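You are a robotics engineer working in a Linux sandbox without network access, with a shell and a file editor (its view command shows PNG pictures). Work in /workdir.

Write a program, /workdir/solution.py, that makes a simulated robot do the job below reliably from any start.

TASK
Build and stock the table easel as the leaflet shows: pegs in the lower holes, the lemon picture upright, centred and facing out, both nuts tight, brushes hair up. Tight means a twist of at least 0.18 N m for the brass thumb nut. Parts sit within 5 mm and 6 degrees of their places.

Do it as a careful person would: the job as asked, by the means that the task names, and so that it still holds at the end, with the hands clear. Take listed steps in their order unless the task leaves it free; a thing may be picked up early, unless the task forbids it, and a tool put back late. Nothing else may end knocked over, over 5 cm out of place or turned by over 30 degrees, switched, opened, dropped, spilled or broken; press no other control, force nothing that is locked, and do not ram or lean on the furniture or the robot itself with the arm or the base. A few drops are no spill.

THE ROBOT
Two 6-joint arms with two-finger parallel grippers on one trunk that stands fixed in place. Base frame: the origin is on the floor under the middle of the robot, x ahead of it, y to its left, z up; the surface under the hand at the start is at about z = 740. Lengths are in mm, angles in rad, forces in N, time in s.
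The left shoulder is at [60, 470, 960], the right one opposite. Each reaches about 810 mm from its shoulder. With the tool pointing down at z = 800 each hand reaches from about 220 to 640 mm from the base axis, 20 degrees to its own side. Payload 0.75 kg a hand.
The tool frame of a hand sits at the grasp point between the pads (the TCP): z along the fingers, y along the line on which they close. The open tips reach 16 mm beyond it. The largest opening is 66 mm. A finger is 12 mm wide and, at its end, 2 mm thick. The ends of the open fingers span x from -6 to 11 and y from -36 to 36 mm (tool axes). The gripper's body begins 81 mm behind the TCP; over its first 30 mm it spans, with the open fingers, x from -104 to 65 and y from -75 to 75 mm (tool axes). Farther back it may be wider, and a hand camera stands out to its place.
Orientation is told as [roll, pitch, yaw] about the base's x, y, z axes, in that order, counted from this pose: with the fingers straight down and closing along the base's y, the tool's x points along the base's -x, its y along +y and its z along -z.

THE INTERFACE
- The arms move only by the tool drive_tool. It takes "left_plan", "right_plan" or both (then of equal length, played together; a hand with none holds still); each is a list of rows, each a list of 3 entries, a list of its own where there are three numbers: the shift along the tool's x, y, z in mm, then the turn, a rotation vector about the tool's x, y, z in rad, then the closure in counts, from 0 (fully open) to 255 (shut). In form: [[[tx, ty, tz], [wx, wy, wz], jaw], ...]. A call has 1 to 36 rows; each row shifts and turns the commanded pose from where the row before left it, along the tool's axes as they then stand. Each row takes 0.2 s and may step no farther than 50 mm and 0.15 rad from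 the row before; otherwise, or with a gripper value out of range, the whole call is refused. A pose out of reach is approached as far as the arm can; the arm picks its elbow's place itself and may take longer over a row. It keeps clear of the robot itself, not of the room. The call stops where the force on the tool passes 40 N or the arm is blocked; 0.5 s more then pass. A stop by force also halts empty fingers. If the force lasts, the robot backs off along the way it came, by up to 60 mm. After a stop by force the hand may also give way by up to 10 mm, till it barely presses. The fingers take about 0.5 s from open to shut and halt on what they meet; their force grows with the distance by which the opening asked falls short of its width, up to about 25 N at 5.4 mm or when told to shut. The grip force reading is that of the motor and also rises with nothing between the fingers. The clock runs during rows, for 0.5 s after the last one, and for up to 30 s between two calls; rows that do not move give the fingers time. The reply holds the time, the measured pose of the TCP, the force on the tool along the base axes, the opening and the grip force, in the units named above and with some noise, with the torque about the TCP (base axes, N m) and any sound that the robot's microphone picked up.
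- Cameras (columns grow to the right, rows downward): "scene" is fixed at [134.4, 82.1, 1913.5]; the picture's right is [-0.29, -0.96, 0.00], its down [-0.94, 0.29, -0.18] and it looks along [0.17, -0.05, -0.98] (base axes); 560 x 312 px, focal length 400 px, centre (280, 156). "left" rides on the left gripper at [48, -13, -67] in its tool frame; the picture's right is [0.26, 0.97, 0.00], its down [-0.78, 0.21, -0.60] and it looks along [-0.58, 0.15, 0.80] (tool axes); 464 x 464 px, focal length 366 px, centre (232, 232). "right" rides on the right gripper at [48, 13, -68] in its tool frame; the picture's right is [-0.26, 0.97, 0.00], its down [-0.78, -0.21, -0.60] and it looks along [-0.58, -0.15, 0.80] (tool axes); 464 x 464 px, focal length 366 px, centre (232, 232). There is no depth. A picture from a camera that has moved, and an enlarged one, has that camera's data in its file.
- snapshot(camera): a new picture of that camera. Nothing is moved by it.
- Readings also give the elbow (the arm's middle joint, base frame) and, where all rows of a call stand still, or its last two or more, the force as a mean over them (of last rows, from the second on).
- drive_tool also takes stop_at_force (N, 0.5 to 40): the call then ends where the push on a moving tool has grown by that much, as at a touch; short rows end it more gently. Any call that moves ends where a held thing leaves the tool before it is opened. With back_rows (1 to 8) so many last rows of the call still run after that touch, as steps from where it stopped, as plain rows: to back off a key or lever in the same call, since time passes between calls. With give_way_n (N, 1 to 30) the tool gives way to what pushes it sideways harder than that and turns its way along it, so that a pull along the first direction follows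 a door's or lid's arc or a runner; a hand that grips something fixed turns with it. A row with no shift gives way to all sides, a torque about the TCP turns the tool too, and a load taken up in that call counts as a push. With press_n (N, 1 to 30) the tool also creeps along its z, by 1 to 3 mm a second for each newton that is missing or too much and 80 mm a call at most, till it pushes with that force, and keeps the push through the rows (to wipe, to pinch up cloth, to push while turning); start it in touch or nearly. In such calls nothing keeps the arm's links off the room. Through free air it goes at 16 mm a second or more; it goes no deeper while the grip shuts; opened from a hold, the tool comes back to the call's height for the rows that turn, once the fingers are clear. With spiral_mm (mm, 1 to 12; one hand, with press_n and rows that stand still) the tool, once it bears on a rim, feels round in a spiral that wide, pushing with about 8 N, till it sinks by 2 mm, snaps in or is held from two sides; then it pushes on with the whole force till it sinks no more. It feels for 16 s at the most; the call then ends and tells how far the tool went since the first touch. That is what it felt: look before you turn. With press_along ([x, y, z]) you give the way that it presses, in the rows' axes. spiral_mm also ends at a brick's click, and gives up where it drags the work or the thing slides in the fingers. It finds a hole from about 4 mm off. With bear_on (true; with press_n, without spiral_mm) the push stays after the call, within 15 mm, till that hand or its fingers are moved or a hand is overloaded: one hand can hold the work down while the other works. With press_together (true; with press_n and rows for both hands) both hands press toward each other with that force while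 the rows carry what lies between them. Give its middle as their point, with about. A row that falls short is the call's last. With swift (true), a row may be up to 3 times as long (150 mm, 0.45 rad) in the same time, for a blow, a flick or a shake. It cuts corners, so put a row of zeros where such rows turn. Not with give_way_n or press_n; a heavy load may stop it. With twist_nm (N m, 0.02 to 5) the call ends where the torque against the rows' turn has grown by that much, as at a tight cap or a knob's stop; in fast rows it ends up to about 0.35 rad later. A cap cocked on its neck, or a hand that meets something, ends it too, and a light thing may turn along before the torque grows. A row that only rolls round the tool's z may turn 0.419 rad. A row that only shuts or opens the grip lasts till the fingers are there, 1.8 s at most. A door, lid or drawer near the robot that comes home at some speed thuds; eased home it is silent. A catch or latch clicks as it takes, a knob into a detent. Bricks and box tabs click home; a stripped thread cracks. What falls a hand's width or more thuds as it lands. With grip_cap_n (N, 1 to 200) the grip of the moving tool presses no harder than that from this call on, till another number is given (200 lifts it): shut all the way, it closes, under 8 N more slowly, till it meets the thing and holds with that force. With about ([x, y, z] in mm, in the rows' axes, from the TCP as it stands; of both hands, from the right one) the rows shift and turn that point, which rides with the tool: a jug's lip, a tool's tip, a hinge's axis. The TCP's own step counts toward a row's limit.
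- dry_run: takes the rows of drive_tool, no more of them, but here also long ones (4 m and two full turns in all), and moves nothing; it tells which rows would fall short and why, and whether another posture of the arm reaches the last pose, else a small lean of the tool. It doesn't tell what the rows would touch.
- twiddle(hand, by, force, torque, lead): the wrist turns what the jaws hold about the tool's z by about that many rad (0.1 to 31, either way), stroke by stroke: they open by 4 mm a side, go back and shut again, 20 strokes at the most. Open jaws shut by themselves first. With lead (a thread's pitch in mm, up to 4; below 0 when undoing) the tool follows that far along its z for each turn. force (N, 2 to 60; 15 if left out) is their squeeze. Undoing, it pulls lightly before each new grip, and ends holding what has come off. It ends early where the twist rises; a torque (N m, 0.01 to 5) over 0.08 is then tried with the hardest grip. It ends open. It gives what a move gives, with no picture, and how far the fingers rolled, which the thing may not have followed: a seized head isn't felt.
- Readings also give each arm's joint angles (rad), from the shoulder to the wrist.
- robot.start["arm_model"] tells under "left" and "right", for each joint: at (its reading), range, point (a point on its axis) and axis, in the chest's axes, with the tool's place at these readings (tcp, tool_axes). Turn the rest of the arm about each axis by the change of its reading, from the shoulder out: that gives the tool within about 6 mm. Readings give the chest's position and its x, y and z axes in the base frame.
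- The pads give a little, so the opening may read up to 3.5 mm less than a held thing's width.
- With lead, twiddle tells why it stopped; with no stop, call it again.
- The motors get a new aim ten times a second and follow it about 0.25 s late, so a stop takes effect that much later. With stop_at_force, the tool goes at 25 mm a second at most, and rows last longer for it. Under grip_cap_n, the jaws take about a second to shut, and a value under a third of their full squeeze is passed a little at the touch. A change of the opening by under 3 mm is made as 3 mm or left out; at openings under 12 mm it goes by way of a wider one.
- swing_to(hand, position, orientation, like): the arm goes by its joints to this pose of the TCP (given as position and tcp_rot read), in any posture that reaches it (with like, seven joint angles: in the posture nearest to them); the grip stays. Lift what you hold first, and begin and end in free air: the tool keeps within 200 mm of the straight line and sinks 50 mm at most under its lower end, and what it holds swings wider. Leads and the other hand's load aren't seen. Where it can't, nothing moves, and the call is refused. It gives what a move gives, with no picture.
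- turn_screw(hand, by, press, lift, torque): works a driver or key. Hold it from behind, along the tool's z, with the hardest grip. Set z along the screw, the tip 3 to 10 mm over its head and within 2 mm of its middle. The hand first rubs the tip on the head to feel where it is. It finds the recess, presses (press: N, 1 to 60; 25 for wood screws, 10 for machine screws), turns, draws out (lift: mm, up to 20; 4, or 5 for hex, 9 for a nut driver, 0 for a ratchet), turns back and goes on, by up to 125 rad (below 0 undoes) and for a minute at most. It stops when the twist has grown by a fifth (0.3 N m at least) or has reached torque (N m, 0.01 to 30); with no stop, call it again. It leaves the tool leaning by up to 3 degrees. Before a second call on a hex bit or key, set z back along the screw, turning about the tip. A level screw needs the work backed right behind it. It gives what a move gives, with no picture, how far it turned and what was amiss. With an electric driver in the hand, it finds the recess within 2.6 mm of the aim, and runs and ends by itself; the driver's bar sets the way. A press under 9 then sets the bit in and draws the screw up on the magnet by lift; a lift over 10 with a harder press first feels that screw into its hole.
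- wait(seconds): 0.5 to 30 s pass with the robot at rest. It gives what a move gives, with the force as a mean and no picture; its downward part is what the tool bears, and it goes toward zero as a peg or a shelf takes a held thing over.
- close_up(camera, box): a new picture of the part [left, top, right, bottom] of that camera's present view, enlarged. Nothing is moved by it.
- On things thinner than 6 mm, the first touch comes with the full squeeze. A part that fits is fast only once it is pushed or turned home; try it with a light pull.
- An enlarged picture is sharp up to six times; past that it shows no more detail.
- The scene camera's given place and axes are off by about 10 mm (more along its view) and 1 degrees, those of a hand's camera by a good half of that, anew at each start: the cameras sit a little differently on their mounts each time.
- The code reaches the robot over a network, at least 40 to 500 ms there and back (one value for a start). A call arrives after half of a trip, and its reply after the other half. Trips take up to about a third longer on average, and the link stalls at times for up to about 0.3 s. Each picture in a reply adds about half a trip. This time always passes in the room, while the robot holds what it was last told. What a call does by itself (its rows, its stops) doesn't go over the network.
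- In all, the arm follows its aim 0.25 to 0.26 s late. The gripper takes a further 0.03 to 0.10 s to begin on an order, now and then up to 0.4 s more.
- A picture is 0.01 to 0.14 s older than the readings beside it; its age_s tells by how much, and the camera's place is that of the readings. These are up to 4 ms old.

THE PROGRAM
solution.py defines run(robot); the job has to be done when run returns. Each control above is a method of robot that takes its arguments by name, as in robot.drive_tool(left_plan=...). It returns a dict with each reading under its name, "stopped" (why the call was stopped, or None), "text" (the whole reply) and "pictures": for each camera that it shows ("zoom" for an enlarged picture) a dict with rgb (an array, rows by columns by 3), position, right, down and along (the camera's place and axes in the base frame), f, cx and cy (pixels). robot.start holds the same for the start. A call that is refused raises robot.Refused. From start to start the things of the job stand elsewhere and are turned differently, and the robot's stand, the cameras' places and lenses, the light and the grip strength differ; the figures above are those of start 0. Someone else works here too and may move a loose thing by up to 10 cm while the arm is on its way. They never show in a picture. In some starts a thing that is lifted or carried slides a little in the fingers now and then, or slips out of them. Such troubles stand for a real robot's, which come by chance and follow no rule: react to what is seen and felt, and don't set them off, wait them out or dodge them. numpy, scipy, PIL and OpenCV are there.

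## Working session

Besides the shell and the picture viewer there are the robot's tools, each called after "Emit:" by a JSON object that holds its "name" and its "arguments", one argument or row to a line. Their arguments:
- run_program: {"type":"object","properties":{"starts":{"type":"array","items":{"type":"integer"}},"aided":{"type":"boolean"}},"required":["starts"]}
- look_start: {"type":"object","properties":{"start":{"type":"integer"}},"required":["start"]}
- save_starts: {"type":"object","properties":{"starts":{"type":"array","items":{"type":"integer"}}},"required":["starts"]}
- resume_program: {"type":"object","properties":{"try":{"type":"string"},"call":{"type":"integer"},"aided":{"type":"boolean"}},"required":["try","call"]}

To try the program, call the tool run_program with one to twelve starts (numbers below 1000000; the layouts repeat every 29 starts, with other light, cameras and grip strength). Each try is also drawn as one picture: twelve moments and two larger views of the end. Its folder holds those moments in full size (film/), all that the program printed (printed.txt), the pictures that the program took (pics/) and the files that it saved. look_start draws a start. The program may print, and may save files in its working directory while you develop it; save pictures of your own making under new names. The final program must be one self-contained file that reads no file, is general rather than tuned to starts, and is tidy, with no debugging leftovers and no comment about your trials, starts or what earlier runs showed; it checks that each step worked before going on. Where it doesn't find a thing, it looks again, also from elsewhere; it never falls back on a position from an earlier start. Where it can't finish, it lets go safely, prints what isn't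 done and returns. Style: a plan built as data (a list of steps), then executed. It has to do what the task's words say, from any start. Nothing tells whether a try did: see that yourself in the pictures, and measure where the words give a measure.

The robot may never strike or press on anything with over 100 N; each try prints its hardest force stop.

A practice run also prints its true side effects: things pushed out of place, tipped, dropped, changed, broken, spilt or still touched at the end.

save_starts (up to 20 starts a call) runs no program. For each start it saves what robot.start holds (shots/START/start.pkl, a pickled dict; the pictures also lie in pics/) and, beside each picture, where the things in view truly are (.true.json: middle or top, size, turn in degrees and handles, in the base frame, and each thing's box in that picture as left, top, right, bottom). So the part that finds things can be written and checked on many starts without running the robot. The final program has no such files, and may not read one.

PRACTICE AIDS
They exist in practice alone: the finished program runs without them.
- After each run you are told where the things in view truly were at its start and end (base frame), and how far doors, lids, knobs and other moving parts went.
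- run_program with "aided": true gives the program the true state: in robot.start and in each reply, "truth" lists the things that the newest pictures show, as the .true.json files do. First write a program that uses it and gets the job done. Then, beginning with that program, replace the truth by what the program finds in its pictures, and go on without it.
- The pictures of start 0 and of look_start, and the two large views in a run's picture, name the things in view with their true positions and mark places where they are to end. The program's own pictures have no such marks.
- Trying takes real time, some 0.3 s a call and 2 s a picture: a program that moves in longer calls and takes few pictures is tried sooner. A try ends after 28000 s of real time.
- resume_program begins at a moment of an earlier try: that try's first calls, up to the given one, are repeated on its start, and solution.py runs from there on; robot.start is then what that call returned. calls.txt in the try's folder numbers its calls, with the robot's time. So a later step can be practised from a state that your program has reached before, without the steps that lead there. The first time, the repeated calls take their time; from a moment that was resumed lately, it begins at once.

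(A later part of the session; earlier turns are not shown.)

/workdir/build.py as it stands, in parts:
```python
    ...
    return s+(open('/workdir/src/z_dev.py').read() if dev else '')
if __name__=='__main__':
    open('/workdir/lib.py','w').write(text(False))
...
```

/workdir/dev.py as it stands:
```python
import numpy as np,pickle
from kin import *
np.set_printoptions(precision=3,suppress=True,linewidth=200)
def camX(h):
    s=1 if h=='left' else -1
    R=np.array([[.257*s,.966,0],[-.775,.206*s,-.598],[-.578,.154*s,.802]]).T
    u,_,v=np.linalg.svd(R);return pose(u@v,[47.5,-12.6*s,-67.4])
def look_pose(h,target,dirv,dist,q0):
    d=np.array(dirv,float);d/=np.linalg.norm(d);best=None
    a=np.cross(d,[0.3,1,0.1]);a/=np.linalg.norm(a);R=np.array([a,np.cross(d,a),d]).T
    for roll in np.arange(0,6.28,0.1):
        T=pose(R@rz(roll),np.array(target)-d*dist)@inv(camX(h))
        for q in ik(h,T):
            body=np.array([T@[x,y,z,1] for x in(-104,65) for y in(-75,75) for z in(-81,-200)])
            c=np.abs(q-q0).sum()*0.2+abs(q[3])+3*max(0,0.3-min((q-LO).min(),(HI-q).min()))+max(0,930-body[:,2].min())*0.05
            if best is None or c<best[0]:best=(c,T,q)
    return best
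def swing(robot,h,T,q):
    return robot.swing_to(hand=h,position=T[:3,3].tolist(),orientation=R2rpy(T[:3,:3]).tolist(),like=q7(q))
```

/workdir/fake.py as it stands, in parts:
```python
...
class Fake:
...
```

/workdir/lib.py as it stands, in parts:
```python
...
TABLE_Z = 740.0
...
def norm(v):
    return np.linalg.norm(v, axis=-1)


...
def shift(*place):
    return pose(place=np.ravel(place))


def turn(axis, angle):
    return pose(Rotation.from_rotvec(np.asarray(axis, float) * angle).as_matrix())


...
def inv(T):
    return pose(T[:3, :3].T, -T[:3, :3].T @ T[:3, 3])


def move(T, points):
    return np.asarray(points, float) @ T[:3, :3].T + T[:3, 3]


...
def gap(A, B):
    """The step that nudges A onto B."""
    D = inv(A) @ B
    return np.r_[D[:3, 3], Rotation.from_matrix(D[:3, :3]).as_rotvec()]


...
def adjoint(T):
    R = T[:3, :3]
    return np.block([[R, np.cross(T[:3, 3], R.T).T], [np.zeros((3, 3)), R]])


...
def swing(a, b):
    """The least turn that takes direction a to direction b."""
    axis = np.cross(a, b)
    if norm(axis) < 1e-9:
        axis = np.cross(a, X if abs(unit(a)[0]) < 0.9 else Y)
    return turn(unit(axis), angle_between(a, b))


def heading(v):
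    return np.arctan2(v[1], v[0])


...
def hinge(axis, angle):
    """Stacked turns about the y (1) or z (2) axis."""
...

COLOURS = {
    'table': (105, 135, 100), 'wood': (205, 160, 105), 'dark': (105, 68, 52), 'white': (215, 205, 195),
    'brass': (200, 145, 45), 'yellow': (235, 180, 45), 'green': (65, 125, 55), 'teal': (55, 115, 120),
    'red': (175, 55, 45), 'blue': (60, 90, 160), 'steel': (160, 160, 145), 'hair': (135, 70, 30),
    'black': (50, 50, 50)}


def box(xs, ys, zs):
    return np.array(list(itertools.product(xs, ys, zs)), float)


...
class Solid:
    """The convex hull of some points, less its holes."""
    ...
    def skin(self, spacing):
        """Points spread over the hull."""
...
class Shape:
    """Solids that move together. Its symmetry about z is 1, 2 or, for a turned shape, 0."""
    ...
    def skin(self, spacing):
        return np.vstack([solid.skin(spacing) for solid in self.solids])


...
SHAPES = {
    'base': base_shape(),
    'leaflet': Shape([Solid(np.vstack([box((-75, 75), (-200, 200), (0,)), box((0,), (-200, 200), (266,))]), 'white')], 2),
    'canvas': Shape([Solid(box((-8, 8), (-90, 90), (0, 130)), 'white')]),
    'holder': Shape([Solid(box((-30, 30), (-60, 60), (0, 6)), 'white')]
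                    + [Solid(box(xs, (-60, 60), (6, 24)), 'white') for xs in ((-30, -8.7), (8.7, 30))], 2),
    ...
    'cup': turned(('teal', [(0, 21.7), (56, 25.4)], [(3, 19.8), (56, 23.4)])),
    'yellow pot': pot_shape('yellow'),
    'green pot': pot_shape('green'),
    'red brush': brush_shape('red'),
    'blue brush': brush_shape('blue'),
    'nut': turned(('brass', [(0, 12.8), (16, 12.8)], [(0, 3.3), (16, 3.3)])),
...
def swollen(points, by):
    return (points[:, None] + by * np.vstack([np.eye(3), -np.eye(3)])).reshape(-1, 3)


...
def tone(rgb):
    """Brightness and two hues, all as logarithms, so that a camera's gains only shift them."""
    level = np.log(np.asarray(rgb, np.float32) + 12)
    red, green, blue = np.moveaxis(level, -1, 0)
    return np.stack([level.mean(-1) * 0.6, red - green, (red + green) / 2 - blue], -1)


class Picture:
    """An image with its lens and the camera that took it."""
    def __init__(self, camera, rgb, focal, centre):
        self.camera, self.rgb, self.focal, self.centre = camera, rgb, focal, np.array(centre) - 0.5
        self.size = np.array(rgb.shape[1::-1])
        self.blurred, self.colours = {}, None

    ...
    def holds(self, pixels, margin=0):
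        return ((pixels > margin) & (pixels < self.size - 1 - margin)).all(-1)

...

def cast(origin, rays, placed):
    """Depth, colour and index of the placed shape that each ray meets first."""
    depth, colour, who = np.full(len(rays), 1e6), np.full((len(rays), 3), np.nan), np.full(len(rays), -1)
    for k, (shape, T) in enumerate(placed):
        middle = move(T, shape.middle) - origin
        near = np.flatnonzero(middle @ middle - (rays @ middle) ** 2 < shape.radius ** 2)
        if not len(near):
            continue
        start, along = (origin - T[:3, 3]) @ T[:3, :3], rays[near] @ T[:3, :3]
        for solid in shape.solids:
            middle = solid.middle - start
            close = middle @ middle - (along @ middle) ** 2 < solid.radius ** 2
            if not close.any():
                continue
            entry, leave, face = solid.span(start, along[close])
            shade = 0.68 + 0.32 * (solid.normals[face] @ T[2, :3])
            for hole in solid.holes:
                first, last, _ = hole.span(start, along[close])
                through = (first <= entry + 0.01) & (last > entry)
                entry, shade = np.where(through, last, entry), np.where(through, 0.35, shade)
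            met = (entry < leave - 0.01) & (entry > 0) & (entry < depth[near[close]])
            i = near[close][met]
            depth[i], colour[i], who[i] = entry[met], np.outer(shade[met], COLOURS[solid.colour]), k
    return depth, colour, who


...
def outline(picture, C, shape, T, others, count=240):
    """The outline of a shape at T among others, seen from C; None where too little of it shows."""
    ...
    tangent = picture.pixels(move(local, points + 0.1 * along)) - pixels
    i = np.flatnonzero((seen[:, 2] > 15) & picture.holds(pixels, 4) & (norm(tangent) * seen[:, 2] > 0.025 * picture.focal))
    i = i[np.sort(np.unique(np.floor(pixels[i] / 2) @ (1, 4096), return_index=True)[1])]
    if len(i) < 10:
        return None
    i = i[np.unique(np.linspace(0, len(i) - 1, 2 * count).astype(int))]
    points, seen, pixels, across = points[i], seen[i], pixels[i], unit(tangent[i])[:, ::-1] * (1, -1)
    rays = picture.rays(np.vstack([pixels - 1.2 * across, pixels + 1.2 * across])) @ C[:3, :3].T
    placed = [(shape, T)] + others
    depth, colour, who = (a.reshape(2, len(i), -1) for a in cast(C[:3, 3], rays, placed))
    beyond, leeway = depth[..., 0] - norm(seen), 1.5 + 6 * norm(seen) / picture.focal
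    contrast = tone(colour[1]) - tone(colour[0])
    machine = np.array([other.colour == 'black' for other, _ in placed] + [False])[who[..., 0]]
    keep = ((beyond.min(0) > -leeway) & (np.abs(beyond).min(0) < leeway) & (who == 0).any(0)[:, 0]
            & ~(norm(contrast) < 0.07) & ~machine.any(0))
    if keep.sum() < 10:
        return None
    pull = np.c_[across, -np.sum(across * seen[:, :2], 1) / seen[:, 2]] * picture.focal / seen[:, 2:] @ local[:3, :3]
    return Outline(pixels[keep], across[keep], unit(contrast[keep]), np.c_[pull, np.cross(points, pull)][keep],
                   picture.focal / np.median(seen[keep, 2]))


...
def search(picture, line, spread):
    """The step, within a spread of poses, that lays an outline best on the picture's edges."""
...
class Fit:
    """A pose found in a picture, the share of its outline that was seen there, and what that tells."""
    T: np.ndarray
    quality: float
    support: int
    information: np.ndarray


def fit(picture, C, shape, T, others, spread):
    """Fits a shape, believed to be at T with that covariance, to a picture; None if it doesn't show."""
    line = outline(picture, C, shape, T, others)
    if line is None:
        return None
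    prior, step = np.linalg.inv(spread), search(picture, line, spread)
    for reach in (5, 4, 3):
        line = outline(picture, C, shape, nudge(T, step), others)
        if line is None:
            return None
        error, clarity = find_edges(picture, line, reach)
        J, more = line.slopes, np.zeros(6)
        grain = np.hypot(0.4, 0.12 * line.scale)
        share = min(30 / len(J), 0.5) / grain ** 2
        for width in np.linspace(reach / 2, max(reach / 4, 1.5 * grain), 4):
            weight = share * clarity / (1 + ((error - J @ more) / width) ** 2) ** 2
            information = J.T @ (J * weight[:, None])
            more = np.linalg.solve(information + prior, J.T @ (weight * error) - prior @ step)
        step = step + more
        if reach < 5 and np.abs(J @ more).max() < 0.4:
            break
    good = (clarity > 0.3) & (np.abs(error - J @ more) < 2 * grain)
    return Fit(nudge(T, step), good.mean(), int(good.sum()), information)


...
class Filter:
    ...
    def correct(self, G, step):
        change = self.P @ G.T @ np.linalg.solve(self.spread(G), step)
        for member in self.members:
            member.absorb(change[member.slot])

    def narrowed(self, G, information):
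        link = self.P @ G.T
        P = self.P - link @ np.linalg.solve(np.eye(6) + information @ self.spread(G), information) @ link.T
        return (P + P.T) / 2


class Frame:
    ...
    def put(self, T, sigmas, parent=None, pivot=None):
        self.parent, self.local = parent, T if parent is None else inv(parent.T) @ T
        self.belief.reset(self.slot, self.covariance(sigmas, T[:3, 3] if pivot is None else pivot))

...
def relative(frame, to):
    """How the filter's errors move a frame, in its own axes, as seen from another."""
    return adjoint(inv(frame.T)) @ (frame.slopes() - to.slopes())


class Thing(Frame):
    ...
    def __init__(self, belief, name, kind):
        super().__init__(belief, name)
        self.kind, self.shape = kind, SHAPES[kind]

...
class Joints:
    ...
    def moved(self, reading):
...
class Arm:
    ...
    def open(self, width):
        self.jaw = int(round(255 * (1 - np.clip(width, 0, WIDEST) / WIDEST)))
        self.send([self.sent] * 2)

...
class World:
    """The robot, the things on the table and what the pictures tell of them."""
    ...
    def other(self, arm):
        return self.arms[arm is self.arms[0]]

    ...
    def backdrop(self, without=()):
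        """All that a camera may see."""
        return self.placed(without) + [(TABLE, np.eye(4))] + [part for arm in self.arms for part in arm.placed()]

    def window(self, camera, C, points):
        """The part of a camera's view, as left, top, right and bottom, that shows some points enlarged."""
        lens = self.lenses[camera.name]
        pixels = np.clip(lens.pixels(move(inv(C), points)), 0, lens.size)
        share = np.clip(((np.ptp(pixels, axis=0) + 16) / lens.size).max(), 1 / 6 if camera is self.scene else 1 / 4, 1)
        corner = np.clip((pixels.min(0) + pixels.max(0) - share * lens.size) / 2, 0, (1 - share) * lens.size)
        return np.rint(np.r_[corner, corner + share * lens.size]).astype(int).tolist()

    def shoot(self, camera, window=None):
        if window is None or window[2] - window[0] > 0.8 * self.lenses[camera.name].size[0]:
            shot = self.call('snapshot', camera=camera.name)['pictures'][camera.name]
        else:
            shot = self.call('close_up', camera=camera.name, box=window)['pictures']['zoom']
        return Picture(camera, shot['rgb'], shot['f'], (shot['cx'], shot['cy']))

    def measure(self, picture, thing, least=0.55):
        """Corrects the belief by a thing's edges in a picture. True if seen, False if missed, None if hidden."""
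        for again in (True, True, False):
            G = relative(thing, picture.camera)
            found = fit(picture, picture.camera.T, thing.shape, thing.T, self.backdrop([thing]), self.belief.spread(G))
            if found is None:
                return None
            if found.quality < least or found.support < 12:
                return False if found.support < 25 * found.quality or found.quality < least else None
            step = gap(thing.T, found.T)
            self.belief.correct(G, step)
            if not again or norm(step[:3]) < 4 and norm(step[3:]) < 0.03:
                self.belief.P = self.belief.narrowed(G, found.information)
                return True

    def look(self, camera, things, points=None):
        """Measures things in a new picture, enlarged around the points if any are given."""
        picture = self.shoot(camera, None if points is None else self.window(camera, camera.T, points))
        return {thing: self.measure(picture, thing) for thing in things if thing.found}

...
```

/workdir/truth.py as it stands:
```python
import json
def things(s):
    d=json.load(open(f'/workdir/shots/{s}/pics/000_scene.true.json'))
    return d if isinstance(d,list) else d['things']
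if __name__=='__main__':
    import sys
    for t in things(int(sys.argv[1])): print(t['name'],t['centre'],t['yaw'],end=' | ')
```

```bash
cd /workdir; python3 - <<'EOF'
import re
p='src/b_shapes.py';s=open(p).read()
s=s.replace('''COLOURS = {
    'table': (105, 135, 100), 'wood': (205, 160, 105), 'dark': (105, 68, 52), 'white': (215, 205, 195),
    'brass': (200, 145, 45), 'yellow': (235, 180, 45), 'green': (65, 125, 55), 'teal': (55, 115, 120),
    'red': (175, 55, 45), 'blue': (60, 90, 160), 'steel': (160, 160, 145), 'hair': (135, 70, 30),
    'black': (50, 50, 50)}
''','''# Brightness and two hues of each colour (see tone), counted from the table's, and how much they vary.
COLOURS = {
    'table': ((0, 0, 0), (0.18, 0.05, 0.05)),
    'wood': ((0.13, 0.36, 0.29), (0.2, 0.1, 0.1)),
    'dark': ((-0.23, 0.44, 0.19), (0.13, 0.1, 0.09)),
    'white': ((0.25, 0.16, -0.08), (0.17, 0.06, 0.1)),
    'brass': ((0, 0.36, 0.65), (0.22, 0.14, 0.32)),
    'yellow': ((0.12, 0.33, 0.85), (0.2, 0.16, 0.3)),
    'green': ((-0.12, -0.22, 0.27), (0.2, 0.12, 0.1)),
    'teal': ((-0.25, -0.39, -0.46), (0.25, 0.16, 0.15)),
    'red': ((-0.13, 0.95, 0.4), (0.2, 0.25, 0.16)),
    'blue': ((-0.08, -0.05, -0.65), (0.2, 0.15, 0.22)),
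    'steel': ((0.12, 0.15, -0.05), (0.2, 0.08, 0.1)),
    'hair': ((-0.25, 0.65, 0.65), (0.18, 0.2, 0.25)),
    'black': ((-0.4, 0.16, -0.11), (0.2, 0.06, 0.08))}
PAINTS = {colour: k for k, colour in enumerate(COLOURS)}
TONES, TONE_SPREADS = np.array(list(COLOURS.values()), np.float32).transpose(1, 0, 2)
''')
s=s.replace("""    'leaflet': Shape([Solid(np.vstack([box((-75, 75), (-200, 200), (0,)), box((0,), (-200, 200), (266,))]), 'white')], 2),
""","""    'leaflet': Shape([Solid(np.vstack([box((-72, -70), (-210, 210), (0,)), box((70, 72), (-210, 210), (266,))]), 'white')]),
""")
open(p,'w').write(s)
p='src/c_vision.py';s=open(p).read()
s=s.replace('''    """Depth, colour and index of the placed shape that each ray meets first."""
    depth, colour, who = np.full(len(rays), 1e6), np.full((len(rays), 3), np.nan), np.full(len(rays), -1)
''','''    """Depth, paint, shade and index of the placed shape that each ray meets first."""
    depth, shades = np.full(len(rays), 1e6), np.full(len(rays), np.nan)
    paint, who = np.zeros(len(rays), int), np.full(len(rays), -1)
''')
s=s.replace('''            shade = 0.68 + 0.32 * (solid.normals[face] @ T[2, :3])
''','''            shade = 0.2 * (solid.normals[face] @ T[2, :3] - 1)
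''')
s=s.replace("np.where(through, 0.35, shade)","np.where(through, IN_HOLE, shade)")
s=s.replace('''            depth[i], colour[i], who[i] = entry[met], np.outer(shade[met], COLOURS[solid.colour]), k
    return depth, colour, who
''','''            depth[i], paint[i], shades[i], who[i] = entry[met], PAINTS[solid.colour], shade[met], k
    return depth, paint, shades, who
''')
s=s.replace('''def cast(origin''','''IN_HOLE = -0.5


def cast(origin''')
s=s.replace('''    placed = [(shape, T)] + others
    depth, colour, who = (a.reshape(2, len(i), -1) for a in cast(C[:3, 3], rays, placed))
    beyond, leeway = depth[..., 0] - norm(seen), 1.5 + 6 * norm(seen) / picture.focal
    contrast = tone(colour[1]) - tone(colour[0])
    machine = np.array([other.colour == 'black' for other, _ in placed] + [False])[who[..., 0]]
    keep = ((beyond.min(0) > -leeway) & (np.abs(beyond).min(0) < leeway) & (who == 0).any(0)[:, 0]
            & ~(norm(contrast) < 0.07) & ~machine.any(0))
''','''    depth, paint, shade, who = (a.reshape(2, -1) for a in cast(C[:3, 3], rays, [(shape, T)] + others))
    beyond, leeway = depth - norm(seen), 1.5 + 6 * norm(seen) / picture.focal
    contrast = np.diff(TONES[paint] + shade[..., None] * X, axis=0)[0]
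    keep = ((beyond.min(0) > -leeway) & (np.abs(beyond).min(0) < leeway) & (who == 0).any(0)
            & ~(norm(contrast) < 0.07) & (paint != PAINTS['black']).all(0))
''')
s=s.replace('''def fit(picture, C, shape, T, others, spread):
    """Fits a shape, believed to be at T with that covariance, to a picture; None if it doesn't show."""
    line = outline(picture, C, shape, T, others)
    if line is None:
        return None
    prior, step = np.linalg.inv(spread), search(picture, line, spread)
''','''def fit(picture, C, shape, T, others, spread, sought=None):
    """Fits a shape, believed to be at T with that covariance, to a picture; None if it doesn't show."""
    line = outline(picture, C, shape, T, others)
    if line is None:
        return None
    prior, step = np.linalg.inv(spread), search(picture, line, spread if sought is None else sought)
''')
s=s.replace("self.blurred, self.colours = {}, None","self.blurred = {}")
open(p,'w').write(s)
p='src/f_world.py';s=open(p).read()
a=s.index('    def measure(');b=s.index('    def look(')
s=s[:a]+'''    def measure(self, picture, thing, sought=None):
        """Corrects the belief by a thing's edges in a picture. True if seen, False if missed, None if hidden."""
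        for again in (True, True, False):
            G = relative(thing, picture.camera)
            found = fit(picture, picture.camera.T, thing.shape, thing.T, self.backdrop([thing]),
                        self.belief.spread(G), sought)
            thing.quality = found and found.quality
            if found is None or found.count < 22:
                return None
            if found.quality < 0.55:
                return False
            step = gap(thing.T, found.T)
            self.belief.correct(G, step)
            if not again or norm(step[:3]) < 4 and norm(step[3:]) < 0.03:
                self.belief.P = self.belief.narrowed(G, found.information)
                return True

'''+s[b:]
open(p,'w').write(s)
p='src/c_vision.py';s=open(p).read()
s=s.replace("    support: int\n","    count: int\n").replace("good.mean(), int(good.sum()), information","good.mean(), len(good), information")
s=s.replace('''"""A pose found in a picture, the share of its outline that was seen there, and what that tells."""''','''"""A pose found in a picture, the share of its outline's points that were seen there, and what that tells."""''')
open(p,'w').write(s)
EOF
cat > src/g_find.py <<'EOF'


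# ---------------------------------------------------------------- finding things

TABLE_HUES = np.array([-0.1, 0.21])


def likeness(picture):
    """How much each pixel looks like each colour, taking the table's green as the measure."""
    tones = tone(cv2.GaussianBlur(picture.rgb, (0, 0), 0.7))
    few, table = tones[::4, ::4].reshape(-1, 3), np.r_[2.8, TABLE_HUES]
    for width in (0.12, 0.08, 0.05):
        green = few[(norm(few[:, 1:] - table[1:]) < width) & (few[:, 0] > 2.3)]
        table = np.median(green, 0) if len(green) > 60 else table
    apart = np.stack([np.square((tones - np.float32(table) - mean) / spread).sum(-1)
                      for mean, spread in zip(TONES, TONE_SPREADS)], -1)
    like = 1 / (1 + np.square(apart / 7))
    like[..., 1:] *= 1 - like[..., :1]
    return like


class Sight:
    """A picture sorted into colours, with the depth and paint of the known things that it shows."""

    def __init__(self, world, picture):
        self.world, self.picture, self.like = world, picture, likeness(picture)

    def leave_out(self, thing):
        self.C, self.others = self.picture.camera.T, self.world.backdrop([thing])
        self.grid = np.moveaxis(np.mgrid[:self.picture.size[1]:3, :self.picture.size[0]:3][::-1], 0, -1)
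        self.rays = self.picture.rays(self.grid.reshape(-1, 2)) @ self.C[:3, :3].T
        depth, paint = (a.reshape(self.grid.shape[:2]) for a in cast(self.C[:3, 3], self.rays, self.others)[:2])
        self.depth, self.paint = np.where(paint > 0, depth, 1e6), paint
        return self

    def colours(self, points, paints):
        """At some points: the likeness to their paints and to the table, and whether a known thing is in the way."""
        seen = move(inv(self.C), points)
        pixels = self.picture.pixels(seen)
        u, v = np.moveaxis(np.clip(np.rint(pixels), 0, self.picture.size - 2).astype(int), -1, 0)
        coarse = np.minimum((v + 1) // 3, len(self.depth) - 1), np.minimum((u + 1) // 3, self.depth.shape[1] - 1)
        hidden = (~self.picture.holds(pixels) | (self.depth[coarse] < norm(seen) - 3) | (self.paint[coarse] == paints))
        return self.like[v, u, paints], np.maximum(self.like[v, u, 0], 0.9 * (self.paint[coarse] > 0)), hidden

    def seeds(self, colour, height):
        """Where things of a colour, with their middles at that height, may be."""
        like = cv2.dilate(self.like[..., PAINTS[colour]], np.ones((5, 5)))[::3, ::3]
        rays = self.rays[((like > 0.3) & (self.paint != PAINTS[colour])).ravel() & (self.rays[:, 2] < -0.15)]
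        return (self.C[:3, 3] + rays * (height - self.C[2, 3]) / rays[:, 2:])[:, :2]


class Template:
    """Points within a shape that rests on the table, and points just around it."""

    def __init__(self, shape, up, lift):
        T = swing(up, Z) @ shift(-shape.middle)
        self.shape, self.rest = shape, shift(0, 0, TABLE_Z + lift - move(T, shape.points)[:, 2].min()) @ T
        self.middle, self.round = move(self.rest, shape.middle), not shape.symmetry and up[2] != 0
        skins = [solid.middle + 0.85 * (solid.skin(shape.radius / 12) - solid.middle) for solid in shape.solids]
        paints = np.repeat([PAINTS[solid.colour] for solid in shape.solids], [len(skin) for skin in skins])
        some = np.random.default_rng(0).permutation(len(paints))[:70]
        self.inside, self.paints = move(self.rest, np.vstack(skins)[some]), paints[some]
        corners = move(self.rest, shape.points)
        rim = swollen(corners, 4 + shape.radius / 40)[:, :2]
        rim = rim[np.tile(ConvexHull(rim).vertices, 2)]
        run = np.r_[0, np.cumsum(norm(np.diff(rim, axis=0)))]
        rim = np.array([np.interp(np.arange(32) / 32 * run[len(rim) // 2], run, column) for column in rim.T]).T
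        self.around = np.vstack([np.c_[rim, np.full(32, z)] for z in (corners[:, 2].min(), corners[:, 2].max())])

    def scores(self, sight, places):
        """How well the picture shows it at each x, y and heading, from 0 to 1."""
        turns = hinge(2, places[:, 2])[:, :3, :3].transpose(0, 2, 1)
        like, _, hidden = sight.colours(self.inside @ turns + places[:, None] * (1, 1, 0), self.paints)
        inside = np.where(hidden, 0.3, like).mean(1) * np.clip(3 * (~hidden).mean(1), 0, 1)
        like, table, hidden = sight.colours(self.around @ turns + places[:, None] * (1, 1, 0), PAINTS[self.shape.colour])
        around = np.where(hidden, 0.75, np.maximum(table, 0.6 * (1 - like))).reshape(len(places), 2, -1)
        return inside * around.max(1).mean(1) ** 2

    def pose(self, place):
        return shift(place[0], place[1], 0) @ turn(Z, place[2]) @ self.rest

    def best(self, sight, seeds, count):
        """The best few places, well apart, near some seeds; with their scores."""
        random, size = sight.world.random, self.shape.high - self.shape.low
        if not len(seeds):
            return []
        draws = min(len(seeds) * (6 if self.round else 120), 12000)
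        places = np.c_[random.choice(seeds, draws) + random.normal(0, 2, (draws, 2)), random.uniform(-np.pi, np.pi, draws)]
        for width in (1, 0.6, 0.35, 0.2, 0.1, 0):
            scores, kept = self.scores(sight, places), []
            while len(kept) < count + 12 * width and scores.max() > 0.03:
                k = scores.argmax()
                kept.append((scores[k], places[k]))
                scores[norm(places[:, :2] - places[k, :2]) < min(0.8 * size.min() + 8, 40)] = 0
            if not kept or not width:
                return kept
            jitter = random.normal(0, width, (len(kept), 80, 3)) * (3 + size.max() / 20, 3 + size.max() / 20, 0.15)
            jitter[:, 0] = 0
            places = (np.array([place for _, place in kept])[:, None] + jitter).reshape(-1, 3)


LIFTS = {'canvas': 6.0, 'red brush': 4.0, 'blue brush': 4.0}


def templates(kind, fallen):
    shape = SHAPES[kind]
    if not fallen:
        return [Template(shape, X if kind == 'upright' else Z, LIFTS.get(kind, 0))]
    ups = [Z, X, -Z, Y, -X, -Y][:{0: 3, 2: 4, 1: 6}[shape.symmetry]]
    heights = [np.ptp(shape.points @ up) for up in ups]
    return [Template(shape, up, 0) for up, height in zip(ups, heights) if height < 60]


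def within_room(world, thing, seeds):
    """Those of the places where a thing of the job may stand."""
    if thing.kind.endswith('brush') and world['rack'].found and not thing.handled:
        return move(world['rack'].T, [hole.middle for hole in SHAPES['rack'].solids[0].holes])[:, :2]
    if not world['base'].found:
        return seeds[(np.abs(seeds - (550, 0)) < (350, 600)).all(1)]
    return seeds[(np.abs(seeds - world['base'].T[:2, 3] - (20, -60)) < (310, 620)).all(1)]


def narrow_doubt(T, middle):
    A = adjoint(inv(T) @ shift(middle))
    return A @ np.diag(np.square([3, 3, 0.5, 0.01, 0.01, 0.03])) @ A.T


def find(world, sight, thing):
    """Looks for a thing by its colours, then closer by its edges. Tells whether it was found."""
    thing.local, camera, verdicts = None, sight.picture.camera, []
    sight.leave_out(thing)
    guesses = [(score, template, place) for template in templates(thing.kind, thing.handled)
               for score, place in template.best(sight, within_room(
                   world, thing, sight.seeds(thing.shape.colour, template.middle[2])), 3)]
    guesses.sort(key=lambda guess: -guess[0])
    for score, template, place in guesses[:4]:
        if score < 0.12 or any(merit > 0.6 for merit, *_ in verdicts) and score < 0.85 * guesses[0][0]:
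            break
        picture = world.shoot(camera, world.window(camera, camera.T, swollen(move(template.pose(place), thing.shape.points), 25)))
        close = Sight(world, picture).leave_out(thing)
        for score, place in template.best(close, place[:2] + world.random.normal(0, 3, (30, 2)), 1):
            for T in flips(thing, template, place):
                spread = narrow_doubt(T, move(T, thing.shape.middle))
                found = fit(picture, close.C, thing.shape, T, close.others, 2 * spread)
                if DEBUG: print('   ', thing.name, round(guesses[0][0], 2), round(score, 2), found and (round(found.quality, 2), found.count), np.round(move(T, thing.shape.middle)))
                if found and found.quality > 0.55 and score > 0.25:
                    verdicts.append((found.quality * score ** 0.3, found.T, template, picture))
    if not verdicts:
        return False
    _, T, template, picture = max(verdicts, key=lambda verdict: verdict[0])
    middle = move(T, thing.shape.middle)
    T = template.pose([*middle[:2], Rotation.from_matrix((T @ inv(template.rest))[:3, :3]).as_euler('xyz')[2]])
    tilt = 0.04 if thing.handled or thing.kind in LIFTS else 0.003
    thing.put(T, [40, 40, 0.2 + 2 * thing.handled, tilt, tilt, 0.003 if template.round else 0.1], pivot=[*middle[:2], TABLE_Z])
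    if not world.measure(picture, thing, narrow_doubt(T, middle) / 4):
        thing.local = None
    return thing.found


def flips(thing, template, place):
    """The poses that look alike by their colours. What shows a picture faces the robot."""
    poses = [template.pose(place + (0, 0, angle)) for angle in (0, np.pi)]
    if thing.kind in ('canvas', 'leaflet') and not thing.handled:
        return [max(poses, key=lambda T: T[0, 0])]
    if thing.kind == 'upright' or thing.kind.endswith(('brush', 'peg')) and not template.round:
        return [T @ shift(0, 0, slide) for T in poses for slide in ((0, -26, 26) if thing.kind == 'upright' else (0,))]
    return poses[:1] if template.round or thing.shape.symmetry == 2 else poses
DEBUG = False
EOF
python3 - <<'EOF'
p='/workdir/src/d_belief.py';s=open(p).read()
s=s.replace("self.kind, self.shape = kind, SHAPES[kind]","self.kind, self.shape, self.handled = kind, SHAPES[kind], False")
open(p,'w').write(s)
EOF
cat > t_find.py <<'EOF'
import sys,time,lib
from lib import *
from fake import *
from truth import things
np.set_printoptions(precision=1,suppress=True,linewidth=220)
KIND={'easel base':'base','easel upright':'upright','ledge peg':'peg','canvas ledge':'ledge','small lemon canvas':'canvas','canvas clamp':'clamp','easel head rail':'rail','teal water cup':'cup','little yellow pot':'yellow pot','little green pot':'green pot','short red brush':'red brush','short blue brush':'blue brush','brass thumb nut':'nut','peg holder':'rack','canvas holder':'holder'}
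def report(w,tr):
    b=[t for t in tr if t['name']=='easel base'][0];out=[]
    D=shift(b['centre'][:2]+[740])@turn(Z,np.radians(b['yaw']+90))@inv(w['base'].T) if w['base'].found else np.eye(4)
    for t in w.things.values():
        c=[x for x in tr if KIND.get(x['name'])==t.kind]
        if not t.found:out.append(t.name+':MISSING');continue
        if not c:continue
        m=move(D,t.middle);x=min(c,key=lambda x:norm(x['centre']-m));e=norm(x['centre']-m)
        a=(np.degrees(heading((D@t.T)[:3,2 if t.kind=='upright' else 0]))-x['yaw']-90+180)%360-180 if t.shape.symmetry else 0
        if t.shape.symmetry==2 and t.kind!='upright':a=(a+90)%180-90
        if e>4 or abs(a)>3:out.append(f'{t.name}:{e:.0f}mm,{a:.0f}deg')
    return out
if __name__=='__main__':
  lib.DEBUG=len(sys.argv)==2
  for n in map(int,sys.argv[1:]):
    R=Fake(n);w=World(R);w.surveyed=True;t=time.time()
    for a,q in zip(w.arms,R.q):a.joints.moved(q)
    s=Sight(w,w.shoot(w.scene))
    for th in w.things.values():find(w,s,th)
    print(n,report(w,things(n)),R.n,round(time.time()-t,1))
EOF
python3 build.py; OMP_NUM_THREADS=1 python3 t_find.py 2 3 9 11 12 14 15 16
```

```text
Traceback (most recent call last):
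  File "/workdir/t_find.py", line 26, in <module>
    print(n,report(w,things(n)),R.n,round(time.time()-t,1))
            ~~~~~~^^^^^^^^^^^^^
  File "/workdir/t_find.py", line 8, in report
    b=[t for t in tr if t['name']=='easel base'][0];out=[]
      ~~~~~~~~~~~~~~~~~~~~~~~~~~~~~~~~~~~~~~~~~~^^^
IndexError: list index out of range
```

```bash
cd /workdir; ls src; python3 - <<'EOF'
import json,glob
from truth import things
import pickle
for n in (2,3,9,11,12,14,15,16):
    D=pickle.load(open(f'runs/013_start{n}/pan.pkl','rb'))
    print(n,len(things(n)),len(D['truth']),[t['centre'] for t in D['truth'] if t['name']=='easel base'])
EOF
```

```text
a_geometry.py
b_shapes.py
c_vision.py
d_belief.py
e_arm.py
f_world.py
g_find.py
z_dev.py
2 16 15 []
3 16 15 []
9 16 14 []
11 16 15 []
12 16 15 []
14 16 15 []
15 15 14 []
16 16 15 []
```

```bash
cd /workdir; python3 - <<'EOF'
p='t_find.py';s=open(p).read()
s=s.replace("""    b=[t for t in tr if t['name']=='easel base'][0];out=[]
    D=shift(b['centre'][:2]+[740])@turn(Z,np.radians(b['yaw']+90))@inv(w['base'].T) if w['base'].found else np.eye(4)
""","""    out=[];D=np.eye(4)
    if w['base'].found:
        b=w['base'].T[:3,3];D=shift(round((b[0]-14)/50)*50+14,round(b[1]/50)*50,740)@inv(w['base'].T)
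""")
open(p,'w').write(s)
EOF
OMP_NUM_THREADS=1 python3 t_find.py 2 3 9 11 12 14 15 16
```

```text
2 ['leaflet:MISSING', 'canvas:4mm,0deg', 'rack:29mm,0deg', 'ledge:4mm,-0deg', 'upright 2:4mm,-0deg', 'clamp:4mm,-0deg', 'cup:4mm,0deg', 'yellow pot:4mm,0deg', 'green pot:4mm,0deg', 'red brush:MISSING', 'blue brush:5mm,0deg', 'nut 1:5mm,0deg', 'nut 2:5mm,0deg', 'peg 1:5mm,0deg', 'peg 2:MISSING'] 44 10.2
3 ['base:MISSING', 'leaflet:MISSING', 'canvas:MISSING', 'holder:MISSING', 'ledge:7mm,0deg', 'upright 1:110mm,11deg', 'upright 2:6mm,1deg', 'rail:156mm,-14deg', 'cup:MISSING', 'yellow pot:MISSING', 'green pot:5mm,0deg', 'red brush:4mm,0deg', 'nut 1:MISSING', 'nut 2:MISSING', 'peg 1:4mm,0deg'] 49 9.6
9 ['leaflet:MISSING', 'canvas:MISSING', 'holder:MISSING', 'rack:7mm,0deg', 'ledge:7mm,-0deg', 'upright 1:6mm,-0deg', 'upright 2:MISSING', 'rail:7mm,0deg', 'clamp:7mm,0deg', 'cup:MISSING', 'yellow pot:MISSING', 'green pot:7mm,0deg', 'red brush:MISSING', 'blue brush:MISSING', 'nut 1:11mm,0deg', 'nut 2:MISSING', 'peg 1:MISSING', 'peg 2:MISSING'] 52 9.5
11 ['leaflet:MISSING', 'canvas:MISSING', 'holder:MISSING', 'rack:MISSING', 'ledge:8mm,-0deg', 'upright 1:6mm,-0deg', 'upright 2:7mm,-1deg', 'rail:7mm,-1deg', 'clamp:MISSING', 'cup:MISSING', 'yellow pot:MISSING', 'green pot:MISSING', 'red brush:MISSING', 'blue brush:MISSING', 'nut 1:5mm,0deg', 'nut 2:669mm,0deg', 'peg 1:MISSING', 'peg 2:MISSING'] 52 9.5
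12 ['leaflet:MISSING', 'canvas:MISSING', 'cup:6mm,0deg', 'yellow pot:4mm,0deg', 'green pot:5mm,0deg', 'red brush:MISSING', 'blue brush:MISSING', 'nut 1:5mm,0deg', 'nut 2:MISSING', 'peg 1:5mm,0deg', 'peg 2:4mm,0deg'] 43 9.8
14 ['base:MISSING', 'leaflet:MISSING', 'canvas:MISSING', 'holder:MISSING', 'ledge:13mm,-0deg', 'upright 1:83mm,161deg', 'upright 2:12mm,-0deg', 'rail:127mm,18deg', 'clamp:10mm,-0deg', 'cup:9mm,0deg', 'yellow pot:10mm,0deg', 'green pot:10mm,0deg', 'red brush:15mm,0deg', 'blue brush:13mm,0deg', 'nut 1:9mm,0deg', 'nut 2:10mm,0deg', 'peg 1:9mm,0deg', 'peg 2:8mm,0deg'] 43 8.3
15 ['leaflet:MISSING', 'canvas:MISSING', 'holder:MISSING', 'clamp:5mm,-0deg', 'cup:5mm,0deg', 'yellow pot:MISSING', 'green pot:5mm,0deg', 'red brush:MISSING', 'blue brush:5mm,0deg', 'nut 1:4mm,0deg', 'nut 2:5mm,0deg', 'peg 1:5mm,0deg', 'peg 2:352mm,0deg'] 40 9.7
16 ['leaflet:MISSING', 'canvas:MISSING', 'rack:MISSING', 'ledge:4mm,0deg', 'cup:4mm,0deg', 'yellow pot:MISSING', 'green pot:4mm,0deg', 'red brush:MISSING', 'blue brush:MISSING', 'nut 1:MISSING', 'nut 2:MISSING', 'peg 1:4mm,0deg', 'peg 2:MISSING'] 45 11.1
```

```bash
cd /workdir; for n in 16 3; do OMP_NUM_THREADS=1 python3 t_find.py $n | cut -c1-70 | awk '{printf "%s;", $0} END{print ""}' | sed 's/  */ /g; s/np.float64//g'; done; python3 - <<'EOF'
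from lib import *
from fake import *
ims=[]
for n in (16,3):
    R=Fake(n);w=World(R);L=likeness(Picture(None,R.small,1,(0,0)))
    cols=np.array([(0,90,0),(230,170,90),(140,60,40),(255,255,255),(255,128,0),(255,255,0),(0,255,0),(0,255,255),(255,0,0),(0,0,255),(160,160,160),(200,0,200),(60,60,60)])
    im=(cols[L.argmax(-1)]*L.max(-1)[...,None]).astype('uint8')
    ims.append(cv2.resize(im,None,fx=1.5,fy=1.5,interpolation=0))
cv2.imwrite('v/a.png',np.hstack(ims)[...,::-1])
EOF
```

```text
 base 0.93 0.92 ((0.32), 279) [496. 208. 765.]; base 0.93 0.92 ((0.7), 296) [496. 208. 765.]; leaflet 0.66 0.68 ((0.0), 436) [845. -88. 873.]; leaflet 0.66 0.69 ((0.0), 414) [ 846. -168. 873.]; leaflet 0.66 0.68 ((0.0), 445) [846. -57. 873.]; canvas 0.56 0.57 ((0.1), 380) [618. 502. 811.]; canvas 0.56 0.6 ((0.24), 386) [ 868. -311. 811.]; canvas 0.56 0.57 ((0.0), 424) [ 782. -394. 811.]; holder 0.62 0.64 ((0.58), 324) [ 438. -163. 752.]; holder 0.62 0.57 ((0.44), 321) [ 441. -223. 752.]; holder 0.62 0.46 ((0.07), 157) [687. -26. 752.]; rack 0.45 0.47 ((0.1), 279) [ 708. -137. 752.]; rack 0.45 0.43 ((0.58), 365) [ 440. -218. 752.]; rack 0.45 0.45 ((0.11), 289) [ 696. -122. 752.]; ledge 0.93 0.81 ((0.23), 385) [404. 687. 750.]; ledge 0.93 0.81 ((0.92), 300) [404. 687. 750.]; upright 1 0.97 0.94 ((0.89), 365) [452. 418. 747.]; upright 1 0.97 0.94 ((0.67), 358) [426. 416. 747.]; upright 1 0.97 0.94 ((0.69), 363) [478. 419. 747.]; upright 1 0.97 0.94 ((0.61), 305) [452. 418. 747.]; upright 1 0.97 0.94 ((0.55), 314) [478. 419. 747.]; upright 1 0.97 0.94 ((0.72), 296) [426. 416. 747.]; upright 1 0.97 0.94 ((0.88), 363) [453. 417. 747.]; upright 1 0.97 0.94 ((0.68), 347) [427. 416. 747.]; upright 1 0.97 0.94 ((0.69), 352) [479. 419. 747.]; upright 1 0.97 0.94 ((0.63), 299) [453. 417. 747.]; upright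 1 0.97 0.94 ((0.57), 293) [479. 419. 747.]; upright 1 0.97 0.94 ((0.72), 309) [427. 416. 747.]; upright 1 0.97 0.92 ((0.75), 337) [443. 474. 747.]; upright 1 0.97 0.92 ((0.65), 330) [469. 474. 747.]; upright 1 0.97 0.92 ((0.65), 342) [417. 474. 747.]; upright 1 0.97 0.92 ((0.68), 336) [443. 474. 747.]; upright 1 0.97 0.92 ((0.62), 329) [417. 474. 747.]; upright 1 0.97 0.92 ((0.9), 334) [469. 474. 747.]; upright 2 0.96 0.94 ((0.89), 335) [460. 474. 747.]; upright 2 0.96 0.94 ((0.66), 326) [434. 474. 747.]; upright 2 0.96 0.94 ((0.67), 336) [486. 473. 747.]; upright 2 0.96 0.94 ((0.66), 334) [460. 474. 747.]; upright 2 0.96 0.94 ((0.59), 333) [486. 473. 747.]; upright 2 0.96 0.94 ((0.76), 338) [434. 474. 747.]; upright 2 0.96 0.94 ((0.89), 338) [463. 474. 747.]; upright 2 0.96 0.94 ((0.68), 322) [437. 474. 747.]; upright 2 0.96 0.94 ((0.67), 335) [489. 474. 747.]; upright 2 0.96 0.94 ((0.66), 337) [463. 474. 747.]; upright 2 0.96 0.94 ((0.58), 334) [489. 474. 747.]; upright 2 0.96 0.94 ((0.78), 333) [437. 474. 747.]; upright 2 0.96 0.94 ((0.9), 336) [461. 474. 747.]; upright 2 0.96 0.94 ((0.67), 327) [435. 474. 747.]; upright 2 0.96 0.94 ((0.68), 335) [487. 473. 747.]; upright 2 0.96 0.94 ((0.65), 341) [461. 474. 747.]; upright 2 0.96 0.94 ((0.59), 338) [487. 473. 747.]; upright 2 0.96 0.94 ((0.76), 330) [435. 474. 747.]; rail 0.97 0.96 ((0.7), 370) [469. 548. 747.]; clamp 0.94 0.95 ((0.75), 293) [366. -46. 750.]; clamp 0.94 0.95 ((0.93), 298) [366. -46. 750.]; cup 0.93 0.94 ((0.74), 208) [ 317. -159. 768.]; yellow pot 0.74 0.69 ((0.1), 72) [639. 70. 760.]; yellow pot 0.74 0.64 ((0.28), 83) [ 355. -259. 760.]; yellow pot 0.74 0.6 ((0.16), 68) [386. 546. 760.]; green pot 0.92 0.94 ((0.94), 49) [332. 135. 760.]; red brush 0.55 0.63 ((0.5), 125) [ 435. -242. 819.]; red brush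 0.55 0.46 ((0.26), 27) [496. 186. 819.]; red brush 0.55 0.43 ((0.55), 22) [493. 311. 819.]; blue brush 0.67 0.69 ((0.52), 119) [ 437. -207. 819.]; blue brush 0.67 0.29 ((0.41), 37) [553. 55. 819.]; blue brush 0.67 0.67 ((0.49), 113) [ 437. -207. 819.]; nut 1 0.94 0.95 ((0.57), 84) [ 353. -264. 748.]; nut 1 0.94 0.91 ((0.52), 77) [641. 65. 748.]; nut 1 0.94 0.57 ((0.18), 66) [333. 410. 748.]; nut 2 0.92 0.91 ((0.51), 80) [641. 65. 748.]; nut 2 0.92 0.59 ((0.25), 71) [380. 546. 748.]; nut 2 0.92 0.57 ((0.15), 65) [333. 410. 748.]; peg 1 0.72 0.73 ((0.77), 43) [530. -76. 763.]; peg 1 0.72 0.67 ((0.29), 35) [515. 60. 763.]; peg 1 0.72 0.68 ((0.25), 32) [523. 88. 763.]; peg 2 0.67 0.67 ((0.22), 36) [514. 60. 763.]; peg 2 0.67 0.68 ((0.12), 34) [523. 88. 763.]; peg 2 0.67 0.5 ((0.0), 39) [492. 295. 763.];16 ['leaflet:MISSING', 'canvas:MISSING', 'rack:MISSING', 'ledge:4mm,0d;
 base 0.6 0.61 ((0.38), 290) [519. 83. 765.]; base 0.6 0.61 ((0.21), 316) [519. 83. 765.]; base 0.6 0.64 ((0.23), 317) [519. 89. 765.]; base 0.6 0.64 ((0.45), 292) [519. 89. 765.]; base 0.6 0.57 ((0.05), 286) [483. 460. 765.]; base 0.6 0.57 ((0.06), 314) [483. 460. 765.]; leaflet 0.53 0.54 ((0.07), 480) [ 772. -249. 873.]; leaflet 0.53 0.55 ((0.09), 480) [ 770. -251. 873.]; leaflet 0.53 0.45 ((0.02), 480) [401. 36. 873.]; canvas 0.61 0.66 ((0.14), 334) [654. 359. 811.]; canvas 0.61 0.67 ((0.17), 332) [656. 387. 811.]; canvas 0.61 0.58 ((0.24), 395) [872. -98. 811.]; holder 0.45 0.42 ((0.32), 310) [ 499. -217. 752.]; holder 0.45 0.36 ((0.38), 304) [ 503. -295. 752.]; holder 0.45 0.41 ((0.08), 295) [801. -99. 752.]; rack 0.53 0.48 ((0.73), 427) [ 501. -255. 752.]; rack 0.53 0.46 ((0.21), 313) [ 773. -233. 752.]; rack 0.53 0.42 ((0.25), 419) [ 795. -188. 752.]; ledge 0.78 0.89 ((0.32), 291) [463. 559. 750.];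 ledge 0.78 0.89 ((0.88), 422) [463. 559. 750.]; ledge 0.78 0.86 ((0.89), 422) [464. 559. 750.]; ledge 0.78 0.86 ((0.33), 293) [464. 559. 750.]; upright 1 0.74 0.82 ((0.62), 378) [473. 471. 747.]; upright 1 0.74 0.82 ((0.61), 389) [447. 465. 747.]; upright 1 0.74 0.82 ((0.68), 376) [498. 477. 747.]; upright 1 0.74 0.82 ((0.64), 374) [473. 471. 747.]; upright 1 0.74 0.82 ((0.54), 371) [498. 477. 747.]; upright 1 0.74 0.82 ((0.64), 385) [447. 465. 747.]; upright 1 0.74 0.85 ((0.62), 397) [440. 465. 747.]; upright 1 0.74 0.85 ((0.65), 386) [465. 471. 747.]; upright 1 0.74 0.85 ((0.64), 394) [414. 458. 747.]; upright 1 0.74 0.85 ((0.58), 389) [440. 465. 747.]; upright 1 0.74 0.85 ((0.52), 390) [414. 458. 747.]; upright 1 0.74 0.85 ((0.63), 380) [465. 471. 747.]; upright 1 0.74 0.84 ((0.62), 388) [440. 463. 747.]; upright 1 0.74 0.84 ((0.65), 384) [465. 469. 747.]; upright 1 0.74 0.84 ((0.65), 395) [415. 457. 747.]; upright 1 0.74 0.84 ((0.58), 397) [440. 463. 747.]; upright 1 0.74 0.84 ((0.53), 393) [415. 457. 747.]; upright 1 0.74 0.84 ((0.58), 387) [465. 469. 747.]; upright 2 0.49 0.6 ((0.97), 405) [444. 373. 747.]; upright 2 0.49 0.6 ((0.73), 415) [418. 373. 747.]; upright 2 0.49 0.6 ((0.78), 405) [470. 373. 747.]; upright 2 0.49 0.6 ((0.76), 407) [444. 373. 747.]; upright 2 0.49 0.6 ((0.67), 410) [470. 373. 747.]; upright 2 0.49 0.6 ((0.87), 411) [418. 373. 747.]; upright 2 0.49 0.59 ((0.98), 413) [445. 373. 747.]; upright 2 0.49 0.59 ((0.73), 410) [419. 373. 747.]; upright 2 0.49 0.59 ((0.76), 404) [471. 373. 747.]; upright 2 0.49 0.59 ((0.76), 404) [445. 373. 747.]; upright 2 0.49 0.59 ((0.67), 401) [471. 373. 747.]; upright 2 0.49 0.59 ((0.87), 410) [419. 373. 747.]; upright 2 0.49 0.59 ((0.77), 411) [475. 373. 747.]; upright 2 0.49 0.59 ((0.97), 404) [449. 373. 747.];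 upright 2 0.49 0.59 ((0.64), 393) [501. 373. 747.]; upright 2 0.49 0.59 ((0.66), 407) [475. 373. 747.]; upright 2 0.49 0.59 ((0.58), 396) [501. 373. 747.]; upright 2 0.49 0.59 ((0.77), 402) [449. 373. 747.]; rail 0.48 0.65 ((0.81), 334) [373. 327. 747.]; rail 0.48 0.64 ((0.84), 337) [374. 325. 747.]; clamp 0.88 0.88 ((0.79), 299) [ 402. -123. 750.]; clamp 0.88 0.88 ((0.94), 299) [ 402. -123. 750.]; cup 0.26 0.28 ((0.07), 151) [ 494. -280. 768.]; cup 0.26 0.26 ((0.12), 142) [ 503. -258. 768.]; cup 0.26 0.16 ((0.0), 103) [ 374. -315. 768.]; yellow pot 0.63 0.62 ((0.21), 62) [513. 466. 760.]; yellow pot 0.63 0.62 ((0.15), 54) [470. 544. 760.]; yellow pot 0.63 0.65 ((0.09), 76) [460. 457. 760.]; green pot 0.91 0.92 ((1.0), 69) [315. 172. 760.]; red brush 0.45 0.54 ((0.63), 107) [ 485. -329. 819.]; red brush 0.45 0.5 ((0.62), 108) [ 484. -330. 819.]; red brush 0.45 0.53 ((0.57), 107) [ 490. -327. 819.]; blue brush 0.64 0.68 ((0.62), 103) [ 482. -290. 819.]; blue brush 0.64 0.67 ((0.63), 107) [ 482. -289. 819.]; blue brush 0.64 0.47 ((0.19), 113) [ 450. -346. 819.]; nut 1 0.64 0.62 ((0.33), 45) [544. 553. 748.]; nut 1 0.64 0.57 ((0.26), 50) [501. 471. 748.]; nut 1 0.64 0.6 ((0.22), 40) [491. 544. 748.]; nut 2 0.67 0.59 ((0.24), 42) [545. 554. 748.]; nut 2 0.67 0.6 ((0.2), 40) [499. 546. 748.]; nut 2 0.67 0.57 ((0.2), 51) [505. 472. 748.]; peg 1 0.69 0.72 ((0.7), 47) [377. 74. 763.]; peg 2 0.57 0.62 ((0.16), 49) [519. 534. 763.]; peg 2 0.57 0.59 ((0.79), 38) [ 477. -387. 763.]; peg 2 0.57 0.54 ((0.14), 56) [383. 519. 763.];3 ['base:MISSING', 'leaflet:MISSING', 'canvas:MISSING', 'holder:MISSIN;
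```

View /workdir/v/a.png

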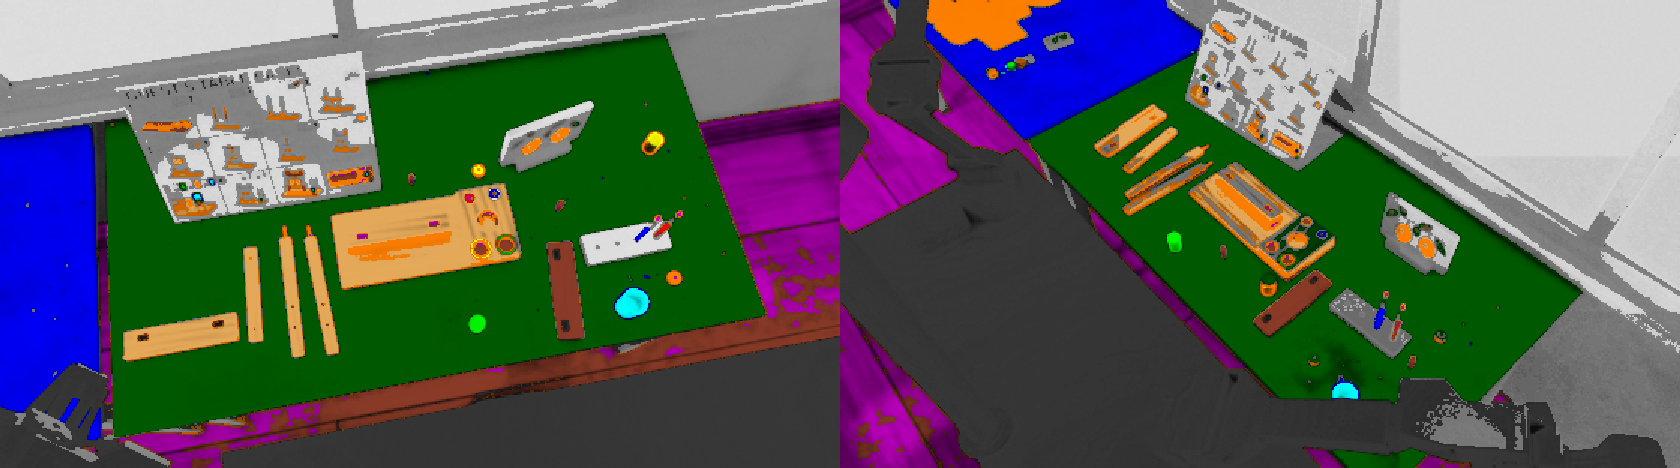

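```bash
cd /workdir; cat > /tmp/g1.py <<'EOF'
import sys;sys.path.insert(0,'/workdir')
import pickle
from lib import *
from dev import camX
from truth import things
D=pickle.load(open('runs/012_start1/geo1.pkl','rb'))
print(D[0][0],D[0][1].keys())
print([(t['name'],t['centre'],t['yaw']) for t in things(1) if 'brush' in t['name'] or 'holder' in t['name'] or 'lemon' in t['name']])
ims=[d[1]['rgb'] for d in D]
cv2.imwrite('v/a.png',np.vstack([np.hstack(ims[:3]),np.hstack(ims[3:])])[...,::-1])
EOF
python3 /tmp/g1.py; python3 -c "
import pickle;print(pickle.load(open('/workdir/offs.pkl','rb')))"
```

```text
[0.56  0.054 1.836 0.01  0.942 0.555] dict_keys(['position', 'right', 'down', 'along', 'f', 'cx', 'cy', 'age_s', 'rgb'])
[('small lemon canvas', [596.0, -269.0, 811.0], -87.0), ('short red brush', [461.0, -309.0, 819.0], -104.0), ('short blue brush', [471.0, -270.0, 819.0], -104.0), ('peg holder', [476.0, -251.0, 752.0], -104.0)]
{(1, 'left'): array([-1.96826970e+00, -1.21874127e+00, -4.91439113e-01,  9.72468292e-03,
       -5.67193009e-03, -8.37932763e-04,  8.13130908e-02, -2.38396273e+00,
       -6.81824009e-03, -2.37526335e-02, -7.03421964e-03,  7.77661270e-03,
        9.11216622e-02, -2.62820439e-02,  3.05227098e-02]), (1, 'right'): array([-8.14943949e-01, -1.47746326e+00,  2.91969694e+00, -2.22575836e-04,
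       -2.31001922e-03,  1.11433339e-03, -1.91788039e-01,  2.44503796e-01,
       -9.70087674e-03, -8.35346181e-03, -4.84928243e-03,  8.06554902e-03,
       -8.90575226e-03,  1.60303212e-02,  4.09235859e-02]), (4, 'left'): array([ 1.10392338e+01, -9.44223643e-01, -2.50472890e+00,  2.77476346e-03,
       -6.54500881e-03,  1.01850494e-03, -2.21742988e-01, -6.27547170e-01,
        1.08532942e-02, -2.47191422e-02, -8.97897088e-03,  9.06641997e-03,
        3.54617946e-02,  2.00630979e-02, -3.58577545e-02]), (4, 'right'): array([-5.12212235e+00, -3.97323615e-01, -5.18192285e+00,  3.84974662e-03,
       -1.12829600e-02,  3.60499286e-04, -1.78030387e-02,  9.64816270e-01,
        8.34743216e-04,  7.11001943e-03, -1.81126479e-03, -2.52416919e-03,
       -1.16279316e-02, -1.45098568e-04,  1.31322923e-02])}
```

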